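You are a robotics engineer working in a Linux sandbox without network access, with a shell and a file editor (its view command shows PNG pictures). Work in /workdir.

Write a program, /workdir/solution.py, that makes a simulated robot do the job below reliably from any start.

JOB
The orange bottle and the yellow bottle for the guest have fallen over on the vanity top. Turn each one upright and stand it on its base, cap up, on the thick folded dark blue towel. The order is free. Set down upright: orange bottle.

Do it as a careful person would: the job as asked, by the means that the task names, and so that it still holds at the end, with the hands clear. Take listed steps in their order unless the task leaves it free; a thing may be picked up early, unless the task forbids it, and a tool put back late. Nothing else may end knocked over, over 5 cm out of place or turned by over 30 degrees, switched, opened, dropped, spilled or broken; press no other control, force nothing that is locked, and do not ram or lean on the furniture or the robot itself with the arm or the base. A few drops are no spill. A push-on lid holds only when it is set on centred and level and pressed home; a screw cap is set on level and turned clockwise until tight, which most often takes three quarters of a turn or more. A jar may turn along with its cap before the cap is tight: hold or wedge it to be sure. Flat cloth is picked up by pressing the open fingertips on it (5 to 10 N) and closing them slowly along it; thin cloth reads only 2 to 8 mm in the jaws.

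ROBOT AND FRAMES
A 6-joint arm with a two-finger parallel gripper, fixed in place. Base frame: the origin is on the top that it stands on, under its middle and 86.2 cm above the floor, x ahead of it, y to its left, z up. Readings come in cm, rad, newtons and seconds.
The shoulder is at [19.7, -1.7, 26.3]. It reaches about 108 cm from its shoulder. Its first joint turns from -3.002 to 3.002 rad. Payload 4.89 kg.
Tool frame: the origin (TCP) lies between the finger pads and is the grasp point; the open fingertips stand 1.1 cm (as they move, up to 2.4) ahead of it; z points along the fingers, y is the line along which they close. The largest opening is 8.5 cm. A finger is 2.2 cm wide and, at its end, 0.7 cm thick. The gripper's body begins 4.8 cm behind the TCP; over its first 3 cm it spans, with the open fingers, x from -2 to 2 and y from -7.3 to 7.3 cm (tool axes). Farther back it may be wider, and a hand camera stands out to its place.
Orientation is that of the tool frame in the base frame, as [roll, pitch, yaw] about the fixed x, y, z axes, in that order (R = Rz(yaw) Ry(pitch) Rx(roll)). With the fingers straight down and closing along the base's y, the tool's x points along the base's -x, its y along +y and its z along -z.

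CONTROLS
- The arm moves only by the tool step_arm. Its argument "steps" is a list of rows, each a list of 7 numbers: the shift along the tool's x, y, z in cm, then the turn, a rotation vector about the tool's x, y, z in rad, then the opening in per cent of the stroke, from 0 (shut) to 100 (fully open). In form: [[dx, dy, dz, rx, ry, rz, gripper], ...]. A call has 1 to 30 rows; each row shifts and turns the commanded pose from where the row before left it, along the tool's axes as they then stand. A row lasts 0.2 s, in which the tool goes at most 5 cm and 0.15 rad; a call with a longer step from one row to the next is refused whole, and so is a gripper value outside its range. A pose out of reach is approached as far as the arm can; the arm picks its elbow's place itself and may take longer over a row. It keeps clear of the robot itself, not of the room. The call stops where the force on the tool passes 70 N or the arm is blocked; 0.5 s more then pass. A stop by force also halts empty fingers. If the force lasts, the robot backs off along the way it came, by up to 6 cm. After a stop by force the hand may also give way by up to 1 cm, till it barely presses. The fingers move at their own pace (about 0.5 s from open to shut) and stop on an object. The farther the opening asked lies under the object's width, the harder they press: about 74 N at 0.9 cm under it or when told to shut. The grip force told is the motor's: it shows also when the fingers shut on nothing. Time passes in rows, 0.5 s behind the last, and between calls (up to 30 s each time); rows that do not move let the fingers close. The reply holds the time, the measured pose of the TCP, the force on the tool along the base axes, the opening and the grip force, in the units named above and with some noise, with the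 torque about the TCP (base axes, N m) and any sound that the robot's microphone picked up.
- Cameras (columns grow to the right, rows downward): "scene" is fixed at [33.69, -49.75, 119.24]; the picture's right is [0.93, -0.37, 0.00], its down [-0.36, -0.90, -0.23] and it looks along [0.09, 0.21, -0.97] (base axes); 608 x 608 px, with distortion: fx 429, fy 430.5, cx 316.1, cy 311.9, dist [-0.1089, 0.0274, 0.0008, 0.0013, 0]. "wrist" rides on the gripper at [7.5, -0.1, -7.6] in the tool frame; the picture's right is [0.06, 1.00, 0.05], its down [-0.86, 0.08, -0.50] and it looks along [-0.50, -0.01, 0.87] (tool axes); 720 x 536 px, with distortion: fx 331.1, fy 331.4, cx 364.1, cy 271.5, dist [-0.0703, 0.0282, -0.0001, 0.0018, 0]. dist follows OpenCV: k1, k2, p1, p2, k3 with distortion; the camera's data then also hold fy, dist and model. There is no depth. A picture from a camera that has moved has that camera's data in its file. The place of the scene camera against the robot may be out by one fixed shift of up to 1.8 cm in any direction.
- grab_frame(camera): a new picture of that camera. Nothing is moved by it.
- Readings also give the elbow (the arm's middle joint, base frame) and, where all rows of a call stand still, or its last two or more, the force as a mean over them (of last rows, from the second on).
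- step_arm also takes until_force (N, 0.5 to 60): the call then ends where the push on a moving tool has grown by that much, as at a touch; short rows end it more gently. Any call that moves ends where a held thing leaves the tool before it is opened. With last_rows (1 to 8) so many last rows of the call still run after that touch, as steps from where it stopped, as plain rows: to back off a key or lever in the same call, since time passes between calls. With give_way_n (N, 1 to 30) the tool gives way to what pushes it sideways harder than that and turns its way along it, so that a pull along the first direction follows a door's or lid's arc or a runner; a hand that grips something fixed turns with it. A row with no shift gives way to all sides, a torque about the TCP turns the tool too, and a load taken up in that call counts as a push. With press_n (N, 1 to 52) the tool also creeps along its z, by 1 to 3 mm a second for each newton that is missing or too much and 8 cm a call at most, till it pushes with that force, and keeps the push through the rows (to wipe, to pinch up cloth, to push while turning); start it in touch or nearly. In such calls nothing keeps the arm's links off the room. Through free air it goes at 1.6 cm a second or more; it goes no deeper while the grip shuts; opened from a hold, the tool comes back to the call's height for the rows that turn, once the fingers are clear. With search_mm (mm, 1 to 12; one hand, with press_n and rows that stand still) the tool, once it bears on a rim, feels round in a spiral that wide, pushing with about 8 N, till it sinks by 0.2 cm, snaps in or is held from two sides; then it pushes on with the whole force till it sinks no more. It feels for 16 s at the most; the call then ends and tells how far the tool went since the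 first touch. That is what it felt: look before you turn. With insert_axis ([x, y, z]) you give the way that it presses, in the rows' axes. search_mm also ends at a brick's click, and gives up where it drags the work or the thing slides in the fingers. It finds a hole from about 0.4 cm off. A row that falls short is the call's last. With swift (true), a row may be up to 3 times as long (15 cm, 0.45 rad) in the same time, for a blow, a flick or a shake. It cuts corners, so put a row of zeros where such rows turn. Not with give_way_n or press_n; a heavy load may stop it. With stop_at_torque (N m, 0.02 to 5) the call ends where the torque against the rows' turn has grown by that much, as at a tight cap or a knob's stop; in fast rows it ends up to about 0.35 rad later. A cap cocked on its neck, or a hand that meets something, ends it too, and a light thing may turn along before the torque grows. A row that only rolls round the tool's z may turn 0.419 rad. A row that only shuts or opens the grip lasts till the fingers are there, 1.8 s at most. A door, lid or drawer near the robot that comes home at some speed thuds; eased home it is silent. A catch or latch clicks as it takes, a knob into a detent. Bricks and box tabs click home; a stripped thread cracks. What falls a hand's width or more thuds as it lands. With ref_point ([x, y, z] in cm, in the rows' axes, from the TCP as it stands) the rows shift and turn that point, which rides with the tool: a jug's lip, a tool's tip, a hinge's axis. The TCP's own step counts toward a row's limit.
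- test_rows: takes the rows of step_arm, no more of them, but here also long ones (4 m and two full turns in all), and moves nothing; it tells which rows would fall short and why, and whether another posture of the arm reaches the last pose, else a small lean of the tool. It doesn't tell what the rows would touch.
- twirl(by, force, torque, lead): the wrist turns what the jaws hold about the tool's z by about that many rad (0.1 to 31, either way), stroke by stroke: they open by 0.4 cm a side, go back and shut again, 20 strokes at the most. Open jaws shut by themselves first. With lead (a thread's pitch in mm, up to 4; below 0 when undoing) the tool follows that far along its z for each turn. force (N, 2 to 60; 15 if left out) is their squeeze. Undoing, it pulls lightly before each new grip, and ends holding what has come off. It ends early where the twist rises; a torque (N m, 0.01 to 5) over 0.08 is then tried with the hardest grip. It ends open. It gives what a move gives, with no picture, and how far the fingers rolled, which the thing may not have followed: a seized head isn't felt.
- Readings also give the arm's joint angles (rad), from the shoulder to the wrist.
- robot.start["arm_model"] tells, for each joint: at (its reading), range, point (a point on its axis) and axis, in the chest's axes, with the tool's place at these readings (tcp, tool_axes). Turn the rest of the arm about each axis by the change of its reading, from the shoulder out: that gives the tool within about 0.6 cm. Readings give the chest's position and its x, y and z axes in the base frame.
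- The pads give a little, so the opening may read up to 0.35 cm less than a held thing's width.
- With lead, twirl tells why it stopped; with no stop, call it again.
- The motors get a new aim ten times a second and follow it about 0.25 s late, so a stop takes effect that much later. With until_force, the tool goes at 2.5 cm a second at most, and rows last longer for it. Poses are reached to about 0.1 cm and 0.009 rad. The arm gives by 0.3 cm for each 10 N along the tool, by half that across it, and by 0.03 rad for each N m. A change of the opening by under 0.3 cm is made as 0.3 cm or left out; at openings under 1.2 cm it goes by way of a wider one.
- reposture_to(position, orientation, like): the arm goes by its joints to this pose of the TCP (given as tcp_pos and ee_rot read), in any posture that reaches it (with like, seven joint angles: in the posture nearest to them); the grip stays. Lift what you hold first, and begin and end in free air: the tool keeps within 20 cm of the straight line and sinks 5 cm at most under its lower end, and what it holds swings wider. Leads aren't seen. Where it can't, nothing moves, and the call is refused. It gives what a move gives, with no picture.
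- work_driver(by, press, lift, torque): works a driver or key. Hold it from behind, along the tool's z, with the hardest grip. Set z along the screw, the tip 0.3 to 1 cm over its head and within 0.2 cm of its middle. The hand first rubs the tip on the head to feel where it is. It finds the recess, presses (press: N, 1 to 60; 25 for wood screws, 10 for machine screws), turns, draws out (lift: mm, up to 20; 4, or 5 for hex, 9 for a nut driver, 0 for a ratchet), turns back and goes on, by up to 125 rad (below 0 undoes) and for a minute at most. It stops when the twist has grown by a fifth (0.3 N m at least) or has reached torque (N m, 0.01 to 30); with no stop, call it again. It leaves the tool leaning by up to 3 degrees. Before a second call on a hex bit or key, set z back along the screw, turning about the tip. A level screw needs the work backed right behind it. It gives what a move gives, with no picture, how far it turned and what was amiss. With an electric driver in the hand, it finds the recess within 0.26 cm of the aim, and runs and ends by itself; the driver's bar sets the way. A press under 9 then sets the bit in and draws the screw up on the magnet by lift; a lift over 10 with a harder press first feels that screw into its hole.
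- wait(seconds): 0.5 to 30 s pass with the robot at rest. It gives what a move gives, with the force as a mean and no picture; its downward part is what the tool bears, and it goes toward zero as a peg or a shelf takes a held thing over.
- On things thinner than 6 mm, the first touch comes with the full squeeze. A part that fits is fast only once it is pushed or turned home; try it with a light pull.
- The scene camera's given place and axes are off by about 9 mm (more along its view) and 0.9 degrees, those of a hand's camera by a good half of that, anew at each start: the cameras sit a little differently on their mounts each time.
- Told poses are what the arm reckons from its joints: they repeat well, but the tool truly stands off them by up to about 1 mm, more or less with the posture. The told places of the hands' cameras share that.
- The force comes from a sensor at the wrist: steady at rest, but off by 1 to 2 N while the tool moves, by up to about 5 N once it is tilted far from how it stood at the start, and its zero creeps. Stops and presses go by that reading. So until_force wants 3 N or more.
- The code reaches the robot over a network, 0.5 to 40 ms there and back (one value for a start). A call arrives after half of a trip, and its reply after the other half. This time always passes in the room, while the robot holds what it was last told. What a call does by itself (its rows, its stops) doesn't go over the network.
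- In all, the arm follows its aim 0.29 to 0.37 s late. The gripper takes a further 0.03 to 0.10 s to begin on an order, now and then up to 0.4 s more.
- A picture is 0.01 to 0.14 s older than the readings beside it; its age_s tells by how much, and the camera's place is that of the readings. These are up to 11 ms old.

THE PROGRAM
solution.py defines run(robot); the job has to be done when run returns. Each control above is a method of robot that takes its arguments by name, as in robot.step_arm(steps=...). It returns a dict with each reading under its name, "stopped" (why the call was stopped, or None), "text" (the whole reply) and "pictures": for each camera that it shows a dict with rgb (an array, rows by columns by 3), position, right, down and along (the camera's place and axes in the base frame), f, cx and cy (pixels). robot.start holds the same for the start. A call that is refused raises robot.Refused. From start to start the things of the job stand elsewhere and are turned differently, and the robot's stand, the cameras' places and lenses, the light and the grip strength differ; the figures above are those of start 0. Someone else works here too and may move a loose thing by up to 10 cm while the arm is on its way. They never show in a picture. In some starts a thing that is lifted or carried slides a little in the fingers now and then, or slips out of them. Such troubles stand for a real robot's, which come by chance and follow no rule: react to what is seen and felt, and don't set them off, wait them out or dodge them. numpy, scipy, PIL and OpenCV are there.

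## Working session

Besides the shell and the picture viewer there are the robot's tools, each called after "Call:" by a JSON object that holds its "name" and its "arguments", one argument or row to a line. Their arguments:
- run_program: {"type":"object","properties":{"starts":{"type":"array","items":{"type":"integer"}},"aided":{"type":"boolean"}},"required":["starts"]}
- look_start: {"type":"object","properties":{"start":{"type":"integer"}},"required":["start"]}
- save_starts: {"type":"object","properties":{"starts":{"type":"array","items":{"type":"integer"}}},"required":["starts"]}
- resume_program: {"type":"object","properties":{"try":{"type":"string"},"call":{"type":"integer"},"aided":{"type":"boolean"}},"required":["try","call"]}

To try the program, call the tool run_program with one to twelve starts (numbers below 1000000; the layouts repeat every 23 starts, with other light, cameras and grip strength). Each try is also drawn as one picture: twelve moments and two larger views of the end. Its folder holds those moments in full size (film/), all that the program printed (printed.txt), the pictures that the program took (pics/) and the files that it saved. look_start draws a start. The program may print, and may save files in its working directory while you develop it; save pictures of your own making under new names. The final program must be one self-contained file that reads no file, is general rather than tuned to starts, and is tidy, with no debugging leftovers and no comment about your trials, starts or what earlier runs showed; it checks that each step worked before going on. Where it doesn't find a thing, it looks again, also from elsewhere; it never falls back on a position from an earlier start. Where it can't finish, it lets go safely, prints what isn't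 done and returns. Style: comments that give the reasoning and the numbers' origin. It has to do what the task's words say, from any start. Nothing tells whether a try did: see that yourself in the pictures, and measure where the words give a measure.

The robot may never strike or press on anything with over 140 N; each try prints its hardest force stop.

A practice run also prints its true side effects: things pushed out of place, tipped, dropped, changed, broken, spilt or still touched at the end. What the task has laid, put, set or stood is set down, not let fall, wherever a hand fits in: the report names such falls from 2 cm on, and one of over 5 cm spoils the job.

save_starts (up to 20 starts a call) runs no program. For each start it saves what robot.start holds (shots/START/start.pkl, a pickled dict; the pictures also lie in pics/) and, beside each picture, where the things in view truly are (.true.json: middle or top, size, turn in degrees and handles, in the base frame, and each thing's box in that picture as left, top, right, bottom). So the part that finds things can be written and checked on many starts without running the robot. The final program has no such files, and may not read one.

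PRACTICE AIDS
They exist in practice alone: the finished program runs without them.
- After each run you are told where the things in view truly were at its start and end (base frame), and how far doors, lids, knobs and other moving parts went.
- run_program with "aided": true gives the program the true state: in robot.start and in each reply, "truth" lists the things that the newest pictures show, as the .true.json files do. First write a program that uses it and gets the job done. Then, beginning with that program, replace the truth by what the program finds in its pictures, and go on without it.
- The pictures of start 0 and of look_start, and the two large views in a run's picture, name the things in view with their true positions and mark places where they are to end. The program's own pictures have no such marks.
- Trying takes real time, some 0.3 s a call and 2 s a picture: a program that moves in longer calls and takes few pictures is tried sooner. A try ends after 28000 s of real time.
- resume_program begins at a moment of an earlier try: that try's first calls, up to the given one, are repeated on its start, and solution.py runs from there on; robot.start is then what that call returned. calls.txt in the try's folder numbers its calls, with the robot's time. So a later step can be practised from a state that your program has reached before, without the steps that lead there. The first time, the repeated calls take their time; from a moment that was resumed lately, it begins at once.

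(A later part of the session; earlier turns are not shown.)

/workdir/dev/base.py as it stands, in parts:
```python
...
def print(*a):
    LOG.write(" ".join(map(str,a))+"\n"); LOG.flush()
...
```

Call:
{"name": "run_program", "arguments": {
  "starts": [3028,3029,3030,3031,3032,3033,3034,3035,3036,3037,3038,3039],
  "aided": false
}}

```text
start 3028: the program ran to its end; ended at 329 s after 190 calls; force stops 0; side effects: none; picture: runs/058_start3028/film.png
truly, at the start (base frame, cm): shower gel bottle middle [57.2, -16.1, 2.2], turned 115.0 degrees; folded hand towel middle [84.8, -0.7, 2.6]; junior shampoo bottle middle [14.7, -26.2, 18.7], turned 1.0 degrees; scrubbing brush middle [31.5, -14.9, 4.5], turned 112.0 degrees; shower gel bottle flip lid middle [65.9, -12.1, 2.3], turned to 0.0 degrees (shut 0.0, open 150.0); junior shampoo bottle flip lid middle [14.7, -26.3, 29.4], turned to -0.0 degrees (shut 0.0, open 150.0)
truly, at the end (base frame, cm): shower gel bottle middle [82.6, -1.0, 12.3], turned -157.0 degrees; folded hand towel middle [84.9, -0.7, 2.3]; junior shampoo bottle middle [88.2, 1.1, 13.3], turned 113.0 degrees; junior shampoo bottle flip lid middle [88.0, 1.0, 24.0], turned to -0.0 degrees (shut 0.0, open 150.0); shower gel bottle flip lid middle [82.8, -0.6, 21.8], turned to -0.0 degrees (shut 0.0, open 150.0)
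truly, parts that move: shower gel bottle flip lid turns from 0 (shut) to 150 (open) degrees: 0 at the start, 0 to 0 on the way, -0 at the end; junior shampoo bottle flip lid turns from 0 (shut) to 150 (open) degrees: -0 at the start, -0 to -0 on the way, -0 at the end; hair dryer switch slides from 0 (shut) to 19 (open) mm: -0 at the start, -0 to -0 on the way, -0 at the end; toothbrush button slides from 0 (shut) to 2 (open) mm: -0 at the start, -0 to -0 on the way, -0 at the end; right mirror door turns from 0 (shut) to 105 (open) degrees: 0 at the start, 0 to 0 on the way, 0 at the end

start 3029: the program ran to its end; ended at 676 s after 387 calls; force stops 0; side effects: none; picture: runs/058_start3029/film.png
truly, at the start (base frame, cm): shower gel bottle middle [67.5, 2.7, 1.6], turned 92.0 degrees; folded hand towel middle [37.3, 0.9, 1.9]; junior shampoo bottle middle [110.0, 20.0, 18.7], turned 177.0 degrees
truly, at the end (base frame, cm): shower gel bottle middle [39.1, 4.0, 12.1], turned -146.0 degrees; folded hand towel middle [37.2, 0.9, 1.4]; junior shampoo bottle middle [35.3, -1.4, 12.8], turned 146.0 degrees; junior shampoo bottle flip lid middle [35.6, -0.4, 24.4], turned to -0.0 degrees (shut 0.0, open 150.0); shower gel bottle flip lid middle [39.0, 3.4, 22.5], turned to -0.0 degrees (shut 0.0, open 150.0)
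truly, parts that move: junior shampoo bottle flip lid turns from 0 (shut) to 150 (open) degrees: -0 at the start, -0 to 32.5 on the way, -0 at the end; right mirror door turns from 0 (shut) to 105 (open) degrees: 0 at the start, 0 to 0 on the way, 0 at the end; shower gel bottle flip lid turns from 0 (shut) to 150 (open) degrees: 0 at the start, 0 to 0 on the way, -0 at the end; hair dryer switch slides from 0 (shut) to 19 (open) mm: -0 at the start, -0 to -0 on the way, -0 at the end; toothbrush button slides from 0 (shut) to 2 (open) mm: -0 at the start, -0 to -0 on the way, -0 at the end; left mirror door turns from 0 (shut) to 105 (open) degrees: 0 at the start, 0 to 0 on the way, 0 at the end; spray bottle trigger turns from 0 (shut) to 20 (open) degrees: -0 at the start, -0 to -0 on the way, -0 at the end

start 3030: the program ran to its end; ended at 316 s after 174 calls; force stops 0; side effects: none; picture: runs/058_start3030/film.png
truly, at the start (base frame, cm): shower gel bottle middle [57.1, 17.3, 2.6], turned 104.0 degrees; folded hand towel middle [40.6, -1.0, 1.9]; junior shampoo bottle middle [90.8, 33.7, 16.2], turned -174.0 degrees; bath salts lid middle [30.9, 57.0, 7.2], turned -174.0 degrees; lid middle [15.2, 52.5, 4.2], turned -35.0 degrees; spray bottle middle [4.5, 48.8, 12.6], turned 76.0 degrees; measuring jug middle [9.4, 28.4, 6.5], turned 47.0 degrees; left mirror door middle [21.0, 50.3, 62.3], turned to 0.0 degrees (shut 0.0, open 105.0); body butter jar middle [15.2, 52.5, 1.9], turned -35.0 degrees; bath salts jar middle [30.9, 57.0, 3.6], turned -174.0 degrees; face cloth middle [35.1, 35.0, -0.2], its own corners [[47.2, 49.8, 0.9], [20.4, 47.4, -0.1], [23.4, 20.0, -0.2], [50.5, 23.8, -0.1]], 100% lying open; rubber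 duck middle [-2.7, 34.3, 3.1], turned -34.0 degrees; mouthwash bottle middle [-10.1, 49.1, 9.8], turned 6.0 degrees; teaspoon middle [47.4, 60.1, 0.2], turned 163.0 degrees; wide-tooth comb middle [52.3, 50.9, -0.1], turned -171.0 degrees
truly, at the end (base frame, cm): shower gel bottle middle [42.7, -0.6, 10.4], turned 173.0 degrees; folded hand towel middle [40.6, -1.0, 1.6]; junior shampoo bottle middle [37.2, -0.6, 11.1], turned -95.0 degrees; junior shampoo bottle flip lid middle [36.6, -0.5, 20.5], turned to -0.0 degrees (shut 0.0, open 150.0); shower gel bottle flip lid middle [42.4, -0.4, 18.9], turned to -0.0 degrees (shut 0.0, open 150.0); face cloth middle [35.1, 35.0, -0.2], its own corners [[47.2, 49.8, 0.9], [20.4, 47.4, -0.1], [23.4, 20.0, -0.2], [50.5, 23.8, -0.1]], 100% lying open; measuring jug middle [9.4, 28.4, 6.5], turned 47.0 degrees
truly, parts that move: left mirror door turns from 0 (shut) to 105 (open) degrees: 0 at the start, 0 to 0 on the way, 0 at the end; right mirror door turns from 0 (shut) to 105 (open) degrees: 0 at the start, 0 to 0 on the way, 0 at the end; shower gel bottle flip lid turns from 0 (shut) to 150 (open) degrees: 0 at the start, 0 to 0 on the way, -0 at the end; junior shampoo bottle flip lid turns from 0 (shut) to 150 (open) degrees: -0 at the start, -0 to 0.1 on the way, -0 at the end; cream cleanser flip lid turns from 0 (shut) to 150 (open) degrees: -0 at the start, -0 to -0 on the way, -0 at the end; hair dryer switch slides from 0 (shut) to 17 (open) mm: -0 at the start, -0 to -0 on the way, -0 at the end; toothbrush button slides from 0 (shut) to 1 (open) mm: -0 at the start, -0 to -0 on the way, -0 at the end

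start 3031: the program ran to its end; ended at 300 s after 170 calls; force stops 0; side effects: none; picture: runs/058_start3031/film.png
truly, at the start (base frame, cm): shower gel bottle middle [51.5, 12.8, 1.8], turned -107.0 degrees; folded hand towel middle [37.8, -1.8, 2.1]; junior shampoo bottle middle [89.6, 18.0, 18.0], turned 176.0 degrees; scrubbing brush middle [67.3, 8.6, 3.9], turned -93.0 degrees; shower gel bottle flip lid middle [42.4, 15.6, 1.8], turned to 0.0 degrees (shut 0.0, open 150.0); toilet roll middle [79.9, -2.6, 4.5], turned -50.0 degrees
truly, at the end (base frame, cm): shower gel bottle middle [40.4, -2.3, 11.8], turned -24.0 degrees; folded hand towel middle [37.8, -1.8, 1.8]; junior shampoo bottle middle [35.0, 0.1, 12.6], turned -113.0 degrees; junior shampoo bottle flip lid middle [35.5, 0.1, 23.1], turned to -0.0 degrees (shut 0.0, open 150.0); shower gel bottle flip lid middle [39.8, -2.2, 21.3], turned to -0.0 degrees (shut 0.0, open 150.0); face cloth middle [30.7, 30.2, -0.2], its own corners [[45.7, 44.1, -0.3], [17.2, 46.1, 0.0], [15.4, 16.4, -0.2], [44.7, 15.5, 0.0]], 100% lying open; scrubbing brush middle [67.3, 8.6, 3.9], turned -93.0 degrees
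truly, parts that move: shower gel bottle flip lid turns from 0 (shut) to 150 (open) degrees: 0 at the start, 0 to 0 on the way, -0 at the end; junior shampoo bottle flip lid turns from 0 (shut) to 150 (open) degrees: -0 at the start, -0 to -0 on the way, -0 at the end; hair dryer switch slides from 0 (shut) to 19 (open) mm: -0 at the start, -0 to -0 on the way, -0 at the end; toothbrush button slides from 0 (shut) to 2 (open) mm: -0 at the start, -0 to -0 on the way, -0 at the end

start 3032: the program ran to its end; ended at 303 s after 175 calls; force stops 0; side effects: none; picture: runs/058_start3032/film.png
truly, at the start (base frame, cm): shower gel bottle middle [16.2, -61.2, 1.7], turned 176.0 degrees; folded hand towel middle [5.9, -30.0, 1.9]; junior shampoo bottle middle [21.1, -100.6, 17.9], turned 86.0 degrees; shower gel bottle flip lid middle [16.9, -51.5, 1.7], turned to 0.0 degrees (shut 0.0, open 150.0); face cloth middle [33.0, -42.5, -0.3], its own corners [[46.9, -58.2, -0.2], [48.7, -29.2, -0.2], [19.4, -27.4, -0.3], [18.2, -56.5, -0.4]], 100% lying open; measuring jug middle [27.7, -16.2, 6.8], turned -125.0 degrees; toilet roll middle [-3.3, -65.0, 4.3], turned -156.0 degrees
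truly, at the end (base frame, cm): shower gel bottle middle [6.8, -34.0, 11.5], turned -73.0 degrees; folded hand towel middle [5.9, -30.0, 1.5]; junior shampoo bottle middle [6.0, -27.8, 12.2], turned 20.0 degrees; shower gel bottle flip lid middle [6.4, -33.4, 21.2], turned to -0.0 degrees (shut 0.0, open 150.0); junior shampoo bottle flip lid middle [7.5, -27.7, 22.8], turned to -0.0 degrees (shut 0.0, open 150.0); toilet roll middle [-3.3, -65.0, 4.3], turned -156.0 degrees
truly, parts that move: shower gel bottle flip lid turns from 0 (shut) to 150 (open) degrees: 0 at the start, 0 to 0 on the way, -0 at the end; junior shampoo bottle flip lid turns from 0 (shut) to 150 (open) degrees: -0 at the start, -0 to -0 on the way, -0 at the end; right mirror door turns from 0 (shut) to 105 (open) degrees: 0 at the start, 0 to 0 on the way, 0 at the end; top left vanity drawer slides from 0 (shut) to 634 (open) mm: 0 at the start, 0 to 0 on the way, 0 at the end; second left vanity drawer slides from 0 (shut) to 634 (open) mm: -0 at the start, -0 to -0 on the way, -0 at the end; hair dryer switch slides from 0 (shut) to 19 (open) mm: -0 at the start, -0 to -0 on the way, -0 at the end; top right vanity drawer slides from 0 (shut) to 634 (open) mm: 0 at the start, 0 to 0 on the way, 0 at the end; toothbrush button slides from 0 (shut) to 2 (open) mm: -0 at the start, -0 to -0 on the way, -0 at the end

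start 3033: the program ran to its end; ended at 311 s after 180 calls; force stops 0; side effects: none; picture: runs/058_start3033/film.png
truly, at the start (base frame, cm): shower gel bottle middle [56.4, -36.4, 3.1], turned 47.0 degrees; folded hand towel middle [26.9, -20.3, 2.3]; junior shampoo bottle middle [94.7, -53.2, 17.4], turned 138.0 degrees; lid middle [64.0, -58.5, 14.2], turned 117.0 degrees; shower gel bottle flip lid middle [49.5, -30.5, 3.1], turned to 0.0 degrees (shut 0.0, open 150.0)
truly, at the end (base frame, cm): shower gel bottle middle [26.7, -22.6, 11.2], turned 95.0 degrees; folded hand towel middle [26.9, -20.2, 2.0]; junior shampoo bottle middle [26.6, -16.8, 12.2], turned 5.0 degrees; junior shampoo bottle flip lid middle [26.5, -17.0, 22.3], turned to -0.0 degrees (shut 0.0, open 150.0); shower gel bottle flip lid middle [26.7, -22.4, 20.3], turned to -0.0 degrees (shut 0.0, open 150.0); measuring jug middle [36.7, 3.9, 7.1], turned 10.0 degrees; spray bottle trigger middle [44.1, 22.2, 22.3], turned to -0.0 degrees (shut 0.0, open 20.0); face cloth middle [57.6, -9.2, 0.1], its own corners [[77.6, -8.3, 1.1], [57.0, 10.7, 0.2], [38.0, -10.5, 0.1], [59.4, -28.9, 0.3]], 100% lying open; sponge middle [19.7, 9.8, 1.4]; soap pump middle [74.1, -22.9, 18.0], slid to -0.0 (shut 0.0, open 1.3); left mirror door middle [59.7, 12.2, 64.7], turned to 0.0 degrees (shut 0.0, open 105.0); spray bottle middle [47.3, 23.9, 13.3], turned 28.0 degrees; rubber duck middle [31.2, 19.6, 3.6], turned -82.0 degrees
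truly, parts that move: shower gel bottle flip lid turns from 0 (shut) to 150 (open) degrees: 0 at the start, 0 to 0 on the way, -0 at the end; junior shampoo bottle flip lid turns from 0 (shut) to 150 (open) degrees: -0 at the start, -0 to -0 on the way, -0 at the end; soap pump slides from 0 (shut) to 13 (open) mm: -0 at the start, -0 to -0 on the way, -0 at the end; right mirror door turns from 0 (shut) to 105 (open) degrees: 0 at the start, 0 to 0 on the way, 0 at the end; left mirror door turns from 0 (shut) to 105 (open) degrees: 0 at the start, 0 to 0 on the way, 0 at the end; hair dryer switch slides from 0 (shut) to 18 (open) mm: -0 at the start, -0 to -0 on the way, -0 at the end; toothbrush button slides from 0 (shut) to 2 (open) mm: -0 at the start, -0 to -0 on the way, -0 at the end; spray bottle trigger turns from 0 (shut) to 20 (open) degrees: -0 at the start, -0 to -0 on the way, -0 at the end

start 3034: the program ran to its end; ended at 306 s after 171 calls; force stops 0; side effects: none; picture: runs/058_start3034/film.png
truly, at the start (base frame, cm): shower gel bottle middle [52.8, 16.6, 3.5], turned 94.0 degrees; folded hand towel middle [39.0, 3.2, 2.3]; junior shampoo bottle middle [100.2, 35.1, 19.6], turned -174.0 degrees; cream cleanser flip lid middle [76.7, 5.6, 22.3], turned to -0.0 degrees (shut 0.0, open 150.0); shower gel bottle flip lid middle [42.1, 15.5, 3.4], turned to 0.0 degrees (shut 0.0, open 150.0); cream cleanser middle [76.7, 5.7, 10.7], turned -6.0 degrees
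truly, at the end (base frame, cm): shower gel bottle middle [42.0, 3.6, 12.6], turned -154.0 degrees; folded hand towel middle [39.0, 3.2, 1.8]; junior shampoo bottle middle [35.6, 1.8, 13.6], turned -75.0 degrees; junior shampoo bottle flip lid middle [36.1, 1.7, 25.5], turned to -0.0 degrees (shut 0.0, open 150.0); shower gel bottle flip lid middle [41.4, 3.6, 23.3], turned to -0.0 degrees (shut 0.0, open 150.0)
truly, parts that move: cream cleanser flip lid turns from 0 (shut) to 150 (open) degrees: -0 at the start, -0 to -0 on the way, -0 at the end; shower gel bottle flip lid turns from 0 (shut) to 150 (open) degrees: 0 at the start, 0 to 0 on the way, -0 at the end; junior shampoo bottle flip lid turns from 0 (shut) to 150 (open) degrees: -0 at the start, -0 to -0 on the way, -0 at the end; hair dryer switch slides from 0 (shut) to 19 (open) mm: -0 at the start, -0 to -0 on the way, -0 at the end; toothbrush button slides from 0 (shut) to 2 (open) mm: -0 at the start, -0 to -0 on the way, -0 at the end

start 3035: the program ran to its end; ended at 298 s after 178 calls; force stops 0; side effects: none; picture: runs/058_start3035/film.png
truly, at the start (base frame, cm): shower gel bottle middle [55.2, 15.1, 2.0], turned -117.0 degrees; folded hand towel middle [39.1, -0.5, 2.1]; junior shampoo bottle middle [95.2, 18.1, 18.3], turned 175.0 degrees; scrubbing brush middle [73.4, 9.0, 3.9], turned -91.0 degrees; junior shampoo bottle flip lid middle [95.2, 18.2, 29.2], turned to -0.0 degrees (shut 0.0, open 150.0); shower gel bottle flip lid middle [46.4, 19.6, 2.3], turned to 0.0 degrees (shut 0.0, open 150.0)
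truly, at the end (base frame, cm): shower gel bottle middle [40.8, -2.0, 12.0], turned -38.0 degrees; folded hand towel middle [39.0, -0.5, 1.8]; junior shampoo bottle middle [36.0, 1.9, 13.0], turned 53.0 degrees; junior shampoo bottle flip lid middle [36.6, 1.7, 23.9], turned to -0.0 degrees (shut 0.0, open 150.0); shower gel bottle flip lid middle [40.3, -1.8, 21.9], turned to -0.0 degrees (shut 0.0, open 150.0); face cloth middle [36.5, 31.1, -0.1], its own corners [[52.6, 44.5, 0.5], [23.4, 47.3, 0.0], [21.0, 17.6, -0.1], [50.4, 15.9, 0.0]], 100% lying open; toilet roll middle [61.2, 33.0, 4.5], turned -54.0 degrees
truly, parts that move: junior shampoo bottle flip lid turns from 0 (shut) to 150 (open) degrees: -0 at the start, -0 to -0 on the way, -0 at the end; shower gel bottle flip lid turns from 0 (shut) to 150 (open) degrees: 0 at the start, 0 to 0 on the way, -0 at the end; hair dryer switch slides from 0 (shut) to 19 (open) mm: -0 at the start, -0 to -0 on the way, -0 at the end; toothbrush button slides from 0 (shut) to 2 (open) mm: -0 at the start, -0 to -0 on the way, -0 at the end; top left vanity drawer slides from 0 (shut) to 643 (open) mm: 0 at the start, 0 to 0 on the way, 0 at the end

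start 3036: the program ran to its end; ended at 600 s after 344 calls; force stops 0; side effects: none; picture: runs/058_start3036/film.png
truly, at the start (base frame, cm): shower gel bottle middle [55.7, -16.6, 2.1], turned 102.0 degrees; folded hand towel middle [81.7, 4.6, 2.5]; junior shampoo bottle middle [25.6, -23.9, 2.2], turned 174.0 degrees; box of gauze pads middle [46.6, 8.0, 5.4], turned 86.0 degrees; scrubbing brush middle [33.9, -12.2, 4.3], turned 97.0 degrees; shower gel bottle flip lid middle [65.2, -14.6, 2.2], turned to 0.0 degrees (shut 0.0, open 150.0); junior shampoo bottle flip lid middle [26.6, -13.3, 2.3], turned to 0.0 degrees (shut 0.0, open 150.0)
truly, at the end (base frame, cm): shower gel bottle middle [79.2, 1.4, 11.9], turned 48.0 degrees; folded hand towel middle [81.8, 4.5, 2.1]; junior shampoo bottle middle [83.4, 5.8, 12.8], turned 138.0 degrees; junior shampoo bottle flip lid middle [83.0, 5.5, 23.5], turned to -0.0 degrees (shut 0.0, open 150.0); shower gel bottle flip lid middle [79.3, 2.1, 21.5], turned to -0.0 degrees (shut 0.0, open 150.0); box of gauze pads middle [46.6, 8.0, 5.4], turned 86.0 degrees
truly, parts that move: shower gel bottle flip lid turns from 0 (shut) to 150 (open) degrees: 0 at the start, 0 to 0 on the way, -0 at the end; junior shampoo bottle flip lid turns from 0 (shut) to 150 (open) degrees: 0 at the start, 0 to 0 on the way, -0 at the end; hair dryer switch slides from 0 (shut) to 19 (open) mm: 0.3 at the start, 0.3 to 0.3 on the way, 0.3 at the end; right mirror door turns from 0 (shut) to 105 (open) degrees: 0 at the start, 0 to 0 on the way, 0 at the end

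start 3037: the program ran to its end; ended at 408 s after 221 calls; force stops 0; side effects: none; picture: runs/058_start3037/film.png
truly, at the start (base frame, cm): shower gel bottle middle [63.9, 12.1, 1.7], turned 104.0 degrees; folded hand towel middle [39.2, 5.9, 2.0]; junior shampoo bottle middle [98.0, 31.3, 17.5], turned -177.0 degrees; shower gel bottle flip lid middle [54.6, 9.7, 1.7], turned to 0.0 degrees (shut 0.0, open 150.0); scrubbing brush middle [78.3, 20.0, 3.6], turned -86.0 degrees; right mirror door middle [65.5, 53.9, 62.8], turned to 0.0 degrees (shut 0.0, open 105.0)
truly, at the end (base frame, cm): shower gel bottle middle [39.1, 9.1, 11.7], turned -101.0 degrees; folded hand towel middle [39.2, 5.9, 1.6]; junior shampoo bottle middle [37.8, 3.1, 12.6], turned -13.0 degrees; junior shampoo bottle flip lid middle [37.4, 3.8, 23.2], turned to -0.0 degrees (shut 0.0, open 150.0); shower gel bottle flip lid middle [38.5, 8.7, 21.3], turned to -0.0 degrees (shut 0.0, open 150.0)
truly, parts that move: shower gel bottle flip lid turns from 0 (shut) to 150 (open) degrees: 0 at the start, 0 to 0 on the way, -0 at the end; right mirror door turns from 0 (shut) to 105 (open) degrees: 0 at the start, 0 to 0 on the way, 0 at the end; junior shampoo bottle flip lid turns from 0 (shut) to 150 (open) degrees: -0 at the start, -0 to -0 on the way, -0 at the end; hair dryer switch slides from 0 (shut) to 18 (open) mm: -0 at the start, -0 to -0 on the way, -0 at the end; left mirror door turns from 0 (shut) to 105 (open) degrees: 0 at the start, 0 to 0 on the way, 0 at the end; top left vanity drawer slides from 0 (shut) to 600 (open) mm: 0 at the start, 0 to 0 on the way, 0 at the end; second left vanity drawer slides from 0 (shut) to 600 (open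) mm: 0 at the start, 0 to 0 on the way, 0 at the end; top right vanity drawer slides from 0 (shut) to 600 (open) mm: 0 at the start, 0 to 0 on the way, 0 at the end

start 3038: the program ran to its end; ended at 326 s after 171 calls; force stops 0; side effects: none; picture: runs/058_start3038/film.png
truly, at the start (base frame, cm): shower gel bottle middle [59.7, 12.5, 1.5], turned 100.0 degrees; folded hand towel middle [38.9, 0.6, 1.9]; junior shampoo bottle middle [100.4, 35.1, 18.7], turned -174.0 degrees; left mirror door middle [22.6, 53.3, 69.2], turned to 0.0 degrees (shut 0.0, open 105.0); spray bottle trigger middle [3.4, 47.8, 23.5], turned to -0.0 degrees (shut 0.0, open 20.0); bath salts lid middle [29.4, 59.0, 7.9], turned 143.0 degrees; face cloth middle [38.5, 36.4, -0.4], its own corners [[51.9, 53.6, -0.2], [21.9, 50.1, -0.3], [25.4, 19.6, -0.4], [55.6, 23.7, -0.3]], 100% lying open; measuring jug middle [8.1, 29.8, 7.1], turned 60.0 degrees
truly, at the end (base frame, cm): shower gel bottle middle [41.1, 2.6, 12.1], turned -138.0 degrees; folded hand towel middle [38.8, 0.5, 1.5]; junior shampoo bottle middle [35.4, -0.4, 12.8], turned -50.0 degrees; junior shampoo bottle flip lid middle [35.3, 0.5, 24.1], turned to -0.0 degrees (shut 0.0, open 150.0); shower gel bottle flip lid middle [40.8, 2.3, 22.3], turned to -0.0 degrees (shut 0.0, open 150.0)
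truly, parts that move: left mirror door turns from 0 (shut) to 105 (open) degrees: 0 at the start, 0 to 0 on the way, 0 at the end; spray bottle trigger turns from 0 (shut) to 20 (open) degrees: -0 at the start, -0 to -0 on the way, -0 at the end; junior shampoo bottle flip lid turns from 0 (shut) to 150 (open) degrees: -0 at the start, -0 to -0 on the way, -0 at the end; cream cleanser flip lid turns from 0 (shut) to 150 (open) degrees: -0 at the start, -0 to -0 on the way, -0 at the end; shower gel bottle flip lid turns from 0 (shut) to 150 (open) degrees: 0 at the start, 0 to 0 on the way, -0 at the end; hair dryer switch slides from 0 (shut) to 19 (open) mm: -0 at the start, -0 to -0 on the way, -0 at the end; toothbrush button slides from 0 (shut) to 2 (open) mm: -0 at the start, -0 to -0 on the way, -0 at the end

start 3039: the program ran to its end; ended at 308 s after 186 calls; force stops 0; side effects: none; picture: runs/058_start3039/film.png
truly, at the start (base frame, cm): shower gel bottle middle [66.7, 18.0, 3.5], turned -82.0 degrees; folded hand towel middle [36.6, 4.9, 2.5]; junior shampoo bottle middle [103.1, 32.7, 18.5], turned -177.0 degrees; left mirror door middle [32.0, 53.5, 64.9], turned to 0.0 degrees (shut 0.0, open 105.0); face cloth middle [45.8, 37.0, 0.3], its own corners [[58.8, 52.2, 0.1], [31.1, 50.5, 0.4], [32.9, 22.1, 0.3], [61.0, 24.5, 0.4]], 100% lying open; measuring jug middle [21.2, 32.2, 7.2], turned -8.0 degrees; bath salts lid middle [45.9, 60.1, 8.0], turned 151.0 degrees; shower gel bottle flip lid middle [56.9, 17.0, 3.5], turned to 0.0 degrees (shut 0.0, open 150.0); bath salts jar middle [45.9, 60.1, 4.2], turned 151.0 degrees; right mirror door middle [69.8, 55.7, 64.9], turned to 0.0 degrees (shut 0.0, open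 105.0)
truly, at the end (base frame, cm): shower gel bottle middle [39.4, 4.1, 12.5], turned 174.0 degrees; folded hand towel middle [36.5, 4.9, 2.1]; junior shampoo bottle middle [33.3, 5.1, 13.5], turned -98.0 degrees; junior shampoo bottle flip lid middle [33.8, 4.9, 24.4], turned to -0.0 degrees (shut 0.0, open 150.0); shower gel bottle flip lid middle [39.0, 4.1, 22.4], turned to -0.0 degrees (shut 0.0, open 150.0); measuring jug middle [21.2, 32.2, 7.2], turned -8.0 degrees; face cloth middle [45.8, 37.0, 0.3], its own corners [[58.8, 52.2, 0.1], [31.1, 50.5, 0.4], [32.9, 22.1, 0.3], [61.0, 24.5, 0.4]], 100% lying open
truly, parts that move: left mirror door turns from 0 (shut) to 105 (open) degrees: 0 at the start, 0 to 0 on the way, 0 at the end; shower gel bottle flip lid turns from 0 (shut) to 150 (open) degrees: 0 at the start, 0 to 0 on the way, -0 at the end; right mirror door turns from 0 (shut) to 105 (open) degrees: 0 at the start, 0 to 0 on the way, 0 at the end; junior shampoo bottle flip lid turns from 0 (shut) to 150 (open) degrees: -0 at the start, -0 to -0 on the way, -0 at the end; hair dryer switch slides from 0 (shut) to 18 (open) mm: -0 at the start, -0 to -0 on the way, -0 at the end; toothbrush button slides from 0 (shut) to 2 (open) mm: -0 at the start, -0 to -0 on the way, -0 at the end; top left vanity drawer slides from 0 (shut) to 615 (open) mm: 0 at the start, 0 to 0 on the way, 0 at the end
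```

```bash
cd /workdir && cmp solution.py tmp/solution_058.py && echo same; wc -c runs/058_*/printed.txt | tail -13; python - <<'EOF'
import numpy as np
D={3028:([82.6,-1,12.3],[82.8,-.6,21.8],[88.2,1.1,13.3],[88,1,24]),
3029:([39.1,4,12.1],[39,3.4,22.5],[35.3,-1.4,12.8],[35.6,-.4,24.4]),
3030:([42.7,-.6,10.4],[42.4,-.4,18.9],[37.2,-.6,11.1],[36.6,-.5,20.5]),
3031:([40.4,-2.3,11.8],[39.8,-2.2,21.3],[35,.1,12.6],[35.5,.1,23.1]),
3032:([6.8,-34,11.5],[6.4,-33.4,21.2],[6,-27.8,12.2],[7.5,-27.7,22.8]),
3033:([26.7,-22.6,11.2],[26.7,-22.4,20.3],[26.6,-16.8,12.2],[26.5,-17,22.3]),
3034:([42,3.6,12.6],[41.4,3.6,23.3],[35.6,1.8,13.6],[36.1,1.7,25.5]),
3035:([40.8,-2,12],[40.3,-1.8,21.9],[36,1.9,13],[36.6,1.7,23.9]),
3036:([79.2,1.4,11.9],[79.3,2.1,21.5],[83.4,5.8,12.8],[83,5.5,23.5]),
3037:([39.1,9.1,11.7],[38.5,8.7,21.3],[37.8,3.1,12.6],[37.4,3.8,23.2]),
3038:([41.1,2.6,12.1],[40.8,2.3,22.3],[35.4,-.4,12.8],[35.3,.5,24.1]),
3039:([39.4,4.1,12.5],[39,4.1,22.4],[33.3,5.1,13.5],[33.8,4.9,24.4])}
for k,(a,b,c,d) in D.items():
    f=lambda p,q:np.degrees(np.arctan2(np.hypot(*np.subtract(q,p)[:2]),q[2]-p[2]))
    print(k,'orange %.1f yellow %.1f'%(f(a,b),f(c,d)))
EOF
ls runs/058_start3029; head -c 900 runs/058_start3029/calls.txt; for d in runs/058_*; do echo $d $(grep -c -i "thud" $d/calls.txt) $(grep -c -i "left the tool" $d/calls.txt) $(grep -c "45" $d/calls.txt); done
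```

```text
same
0 runs/058_start3028/printed.txt
0 runs/058_start3029/printed.txt
0 runs/058_start3030/printed.txt
0 runs/058_start3031/printed.txt
0 runs/058_start3032/printed.txt
0 runs/058_start3033/printed.txt
0 runs/058_start3034/printed.txt
0 runs/058_start3035/printed.txt
0 runs/058_start3036/printed.txt
0 runs/058_start3037/printed.txt
0 runs/058_start3038/printed.txt
0 runs/058_start3039/printed.txt
0 total
3028 orange 2.7 yellow 1.2
3029 orange 3.3 yellow 5.1
3030 orange 2.4 yellow 3.7
3031 orange 3.7 yellow 2.7
3032 orange 4.3 yellow 8.1
3033 orange 1.3 yellow 1.3
3034 orange 3.2 yellow 2.5
3035 orange 3.1 yellow 3.3
3036 orange 4.2 yellow 2.7
3037 orange 4.3 yellow 4.3
3038 orange 2.4 yellow 4.6
3039 orange 2.3 yellow 2.8
calls.txt
film
film.png
pics
printed.txt
solution.py
1 0.0 s grab_frame
2 0.1 s grab_frame
3 6.9 s step_arm
4 7.9 s wait
5 7.9 s grab_frame
6 11.3 s step_arm
7 12.3 s wait
8 12.3 s grab_frame
9 15.6 s step_arm
10 16.6 s wait
11 16.6 s grab_frame
12 18.5 s step_arm
13 19.5 s wait
14 19.5 s grab_frame
15 21.2 s step_arm
16 22.2 s wait
17 22.2 s grab_frame
18 24.4 s step_arm
19 25.4 s wait
20 25.4 s grab_frame
21 27.5 s step_arm
22 28.5 s wait
23 28.5 s grab_frame
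24 30.8 s step_arm
25 31.8 s wait
26 31.8 s grab_frame
27 33.9 s step_arm
28 34.9 s wait
29 34.9 s grab_frame
30 37.0 s step_arm
31 38.1 s wait
32 38.1 s grab_frame
33 60.1 s test_rows
34 60.1 s test_rows
35 63.6 s step_arm
36 64.6 s wait
37 64.6 s grab_frame
38 68.6 s step_arm
39 69.7 s wait
40 71.1 s step_arm
41 71.1 s grab_frame
42 73.2 s step_arm
43 74.2 s wait
44 74.2 s grab_frame
45 81.6 s step_arm
46 82.6 s wait
47 82.6 s grab_frame
48 87.3 s step_arm
49 88.3 s wait
50 88.3 sruns/058_start3028 0 0 3
runs/058_start3029 0 0 13
runs/058_start3030 0 0 2
runs/058_start3031 0 0 2
runs/058_start3032 0 0 6
runs/058_start3033 0 0 3
runs/058_start3034 0 0 4
runs/058_start3035 0 0 3
runs/058_start3036 0 0 12
runs/058_start3037 0 0 3
runs/058_start3038 0 0 2
runs/058_start3039 0 0 4
```

View /workdir/runs/058_start3029/film.png

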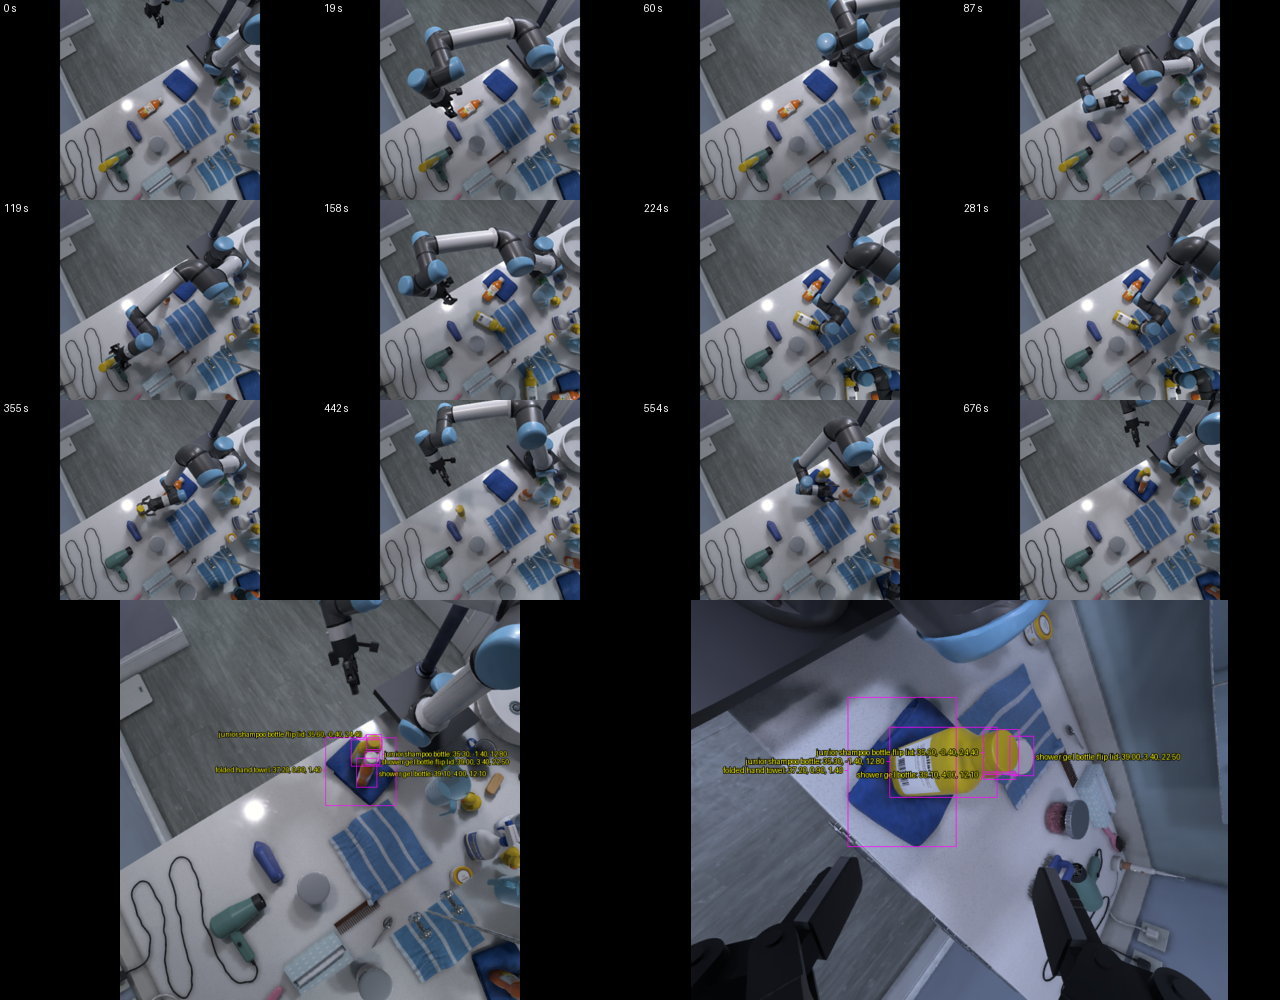

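View /workdir/runs/058_start3036/film.png

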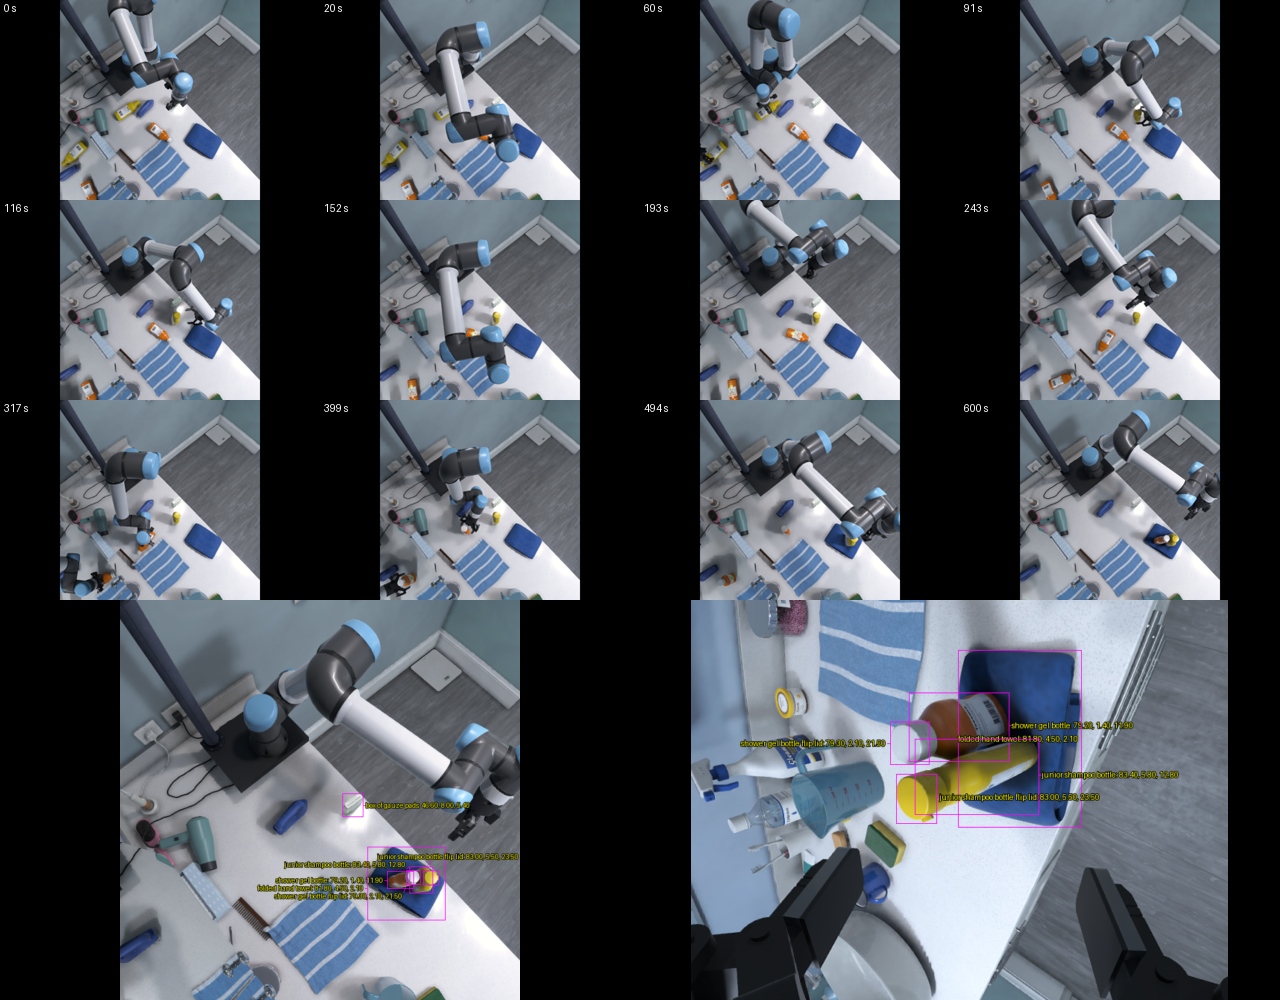

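View /workdir/runs/058_start3037/film.png

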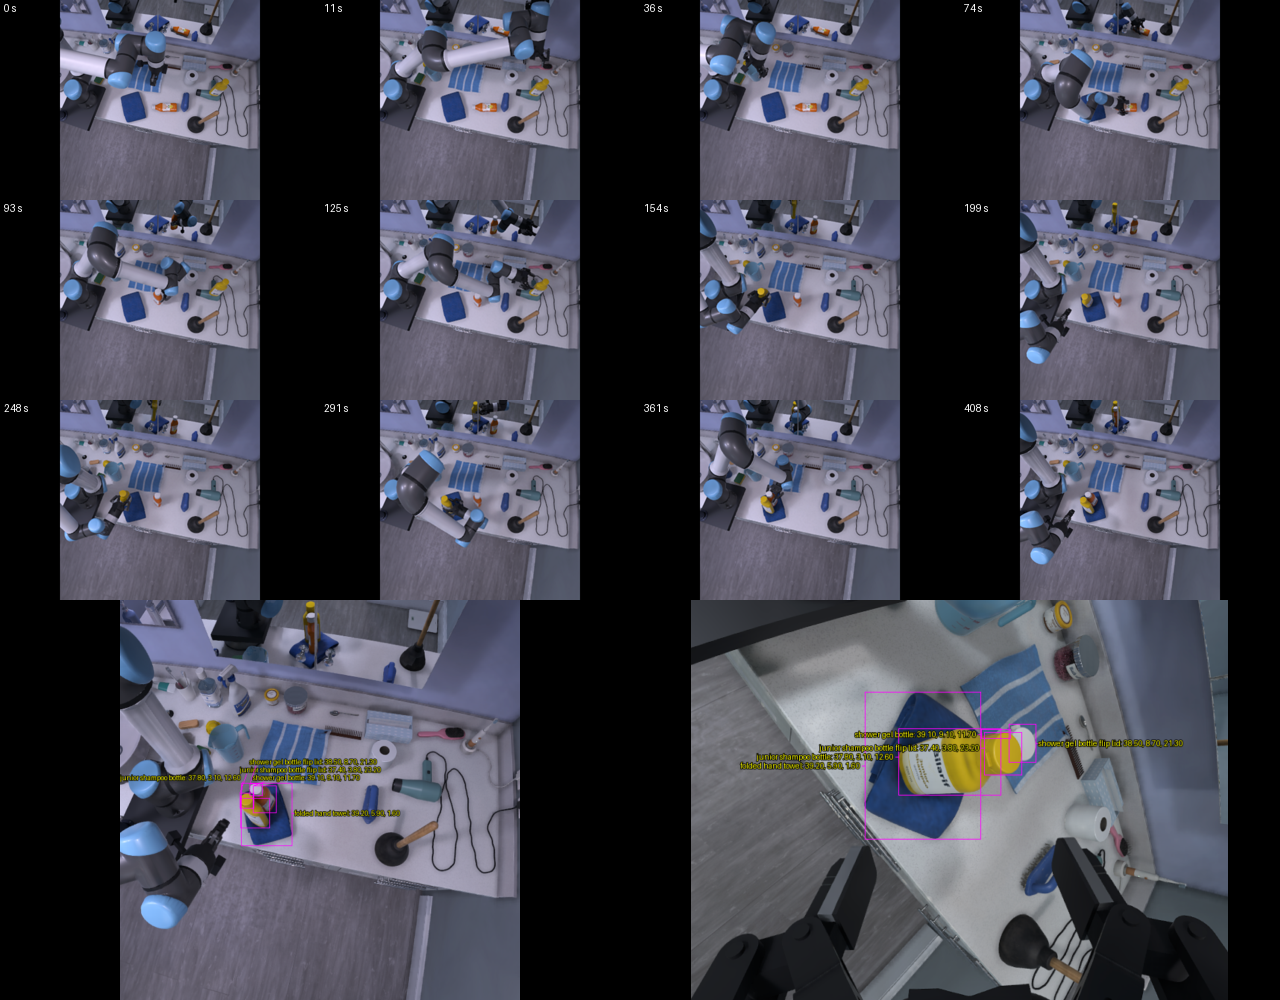

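View /workdir/runs/058_start3032/film.png

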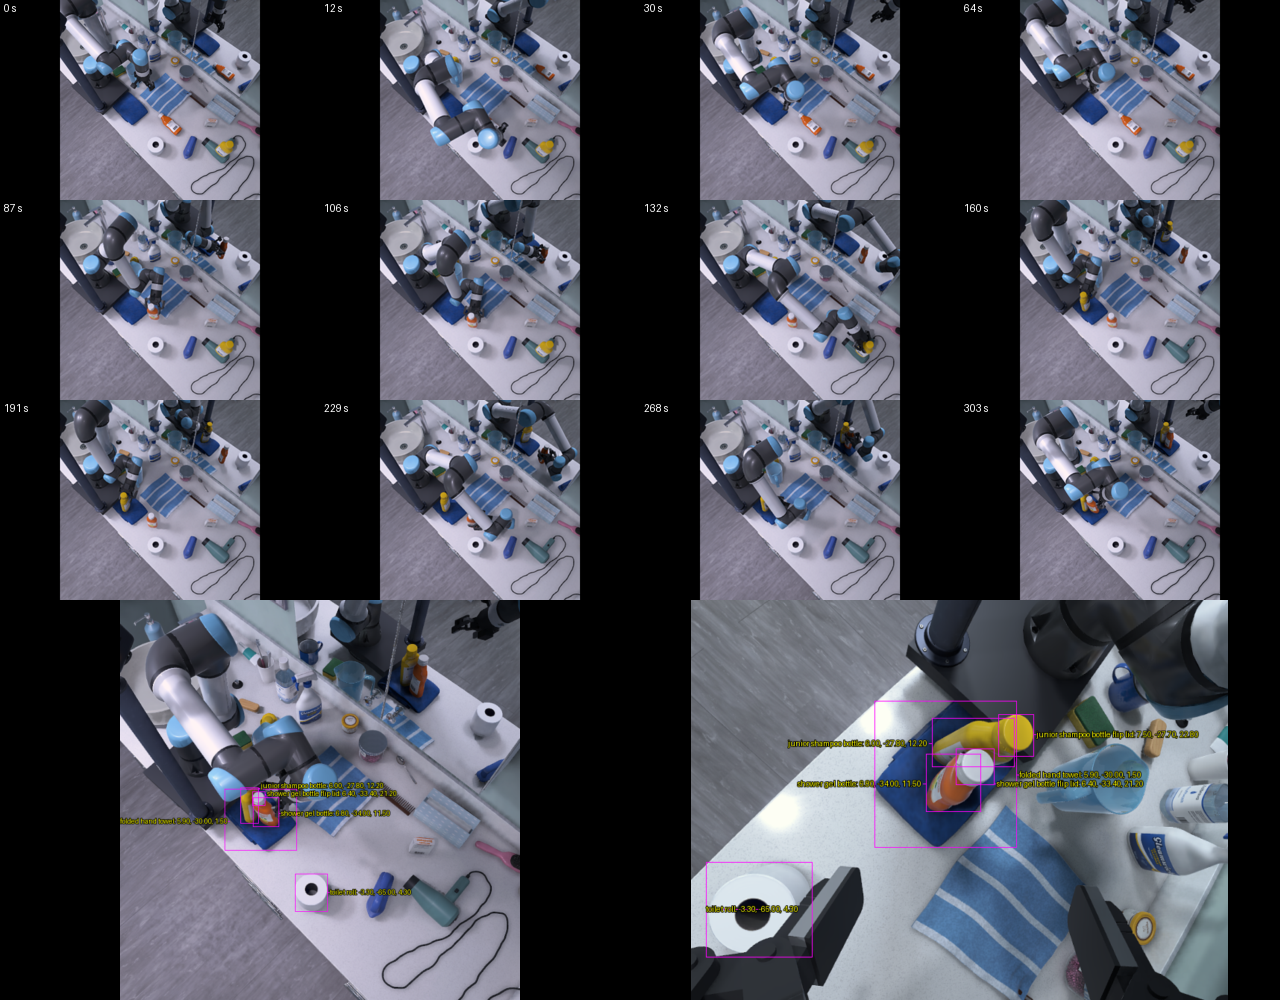

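```bash
cd /workdir && ls runs/058_start3036/pics | head -8; ls runs/058_start3036/pics | wc -l; ls runs/058_start3029/pics | wc -l; python - <<'EOF'
import glob,re
from PIL import Image, ImageDraw
for run,lo,hi,out in(('058_start3036',115,345,'a'),('058_start3029',85,165,'b')):
    ts=[float(l.split()[1]) for l in open(f'runs/{run}/calls.txt') if 'grab_frame' in l]
    fs=sorted(f for f in glob.glob(f'runs/{run}/pics/*') if f.endswith(('.png','.jpg')))
    print(run,len(ts),len(fs),[f.split('/')[-1] for f in fs[:5]])
    fs=fs[-len(ts):] if len(fs)>=len(ts) else fs
    sel=[(t,f) for t,f in zip(ts,fs) if lo<t<hi]
    if out=='a':
        sel=[s for i,s in enumerate(sel)][:42]
    W=6 if out=='a' else 4;w,h=(240,179) if out=='a' else (300,223)
    im=Image.new('RGB',(W*w,-(-len(sel)//W)*h))
    for i,(t,f) in enumerate(sel):
        p=Image.open(f).convert('RGB').resize((w,h));ImageDraw.Draw(p).text((3,3),'%.0f s'%t,fill=(255,0,0));im.paste(p,(i%W*w,i//W*h))
    im.save(f'tmp/final_{out}.png')
EOF
```

```text
000_scene.json
000_scene.png
000_wrist.json
000_wrist.png
001_wrist.json
001_wrist.png
002_scene.json
002_scene.png
180
194
058_start3036 88 90 ['000_scene.png', '000_wrist.png', '001_wrist.png', '002_scene.png', '006_wrist.png']
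058_start3029 95 97 ['000_scene.png', '000_wrist.png', '001_wrist.png', '002_scene.png', '006_wrist.png']
```

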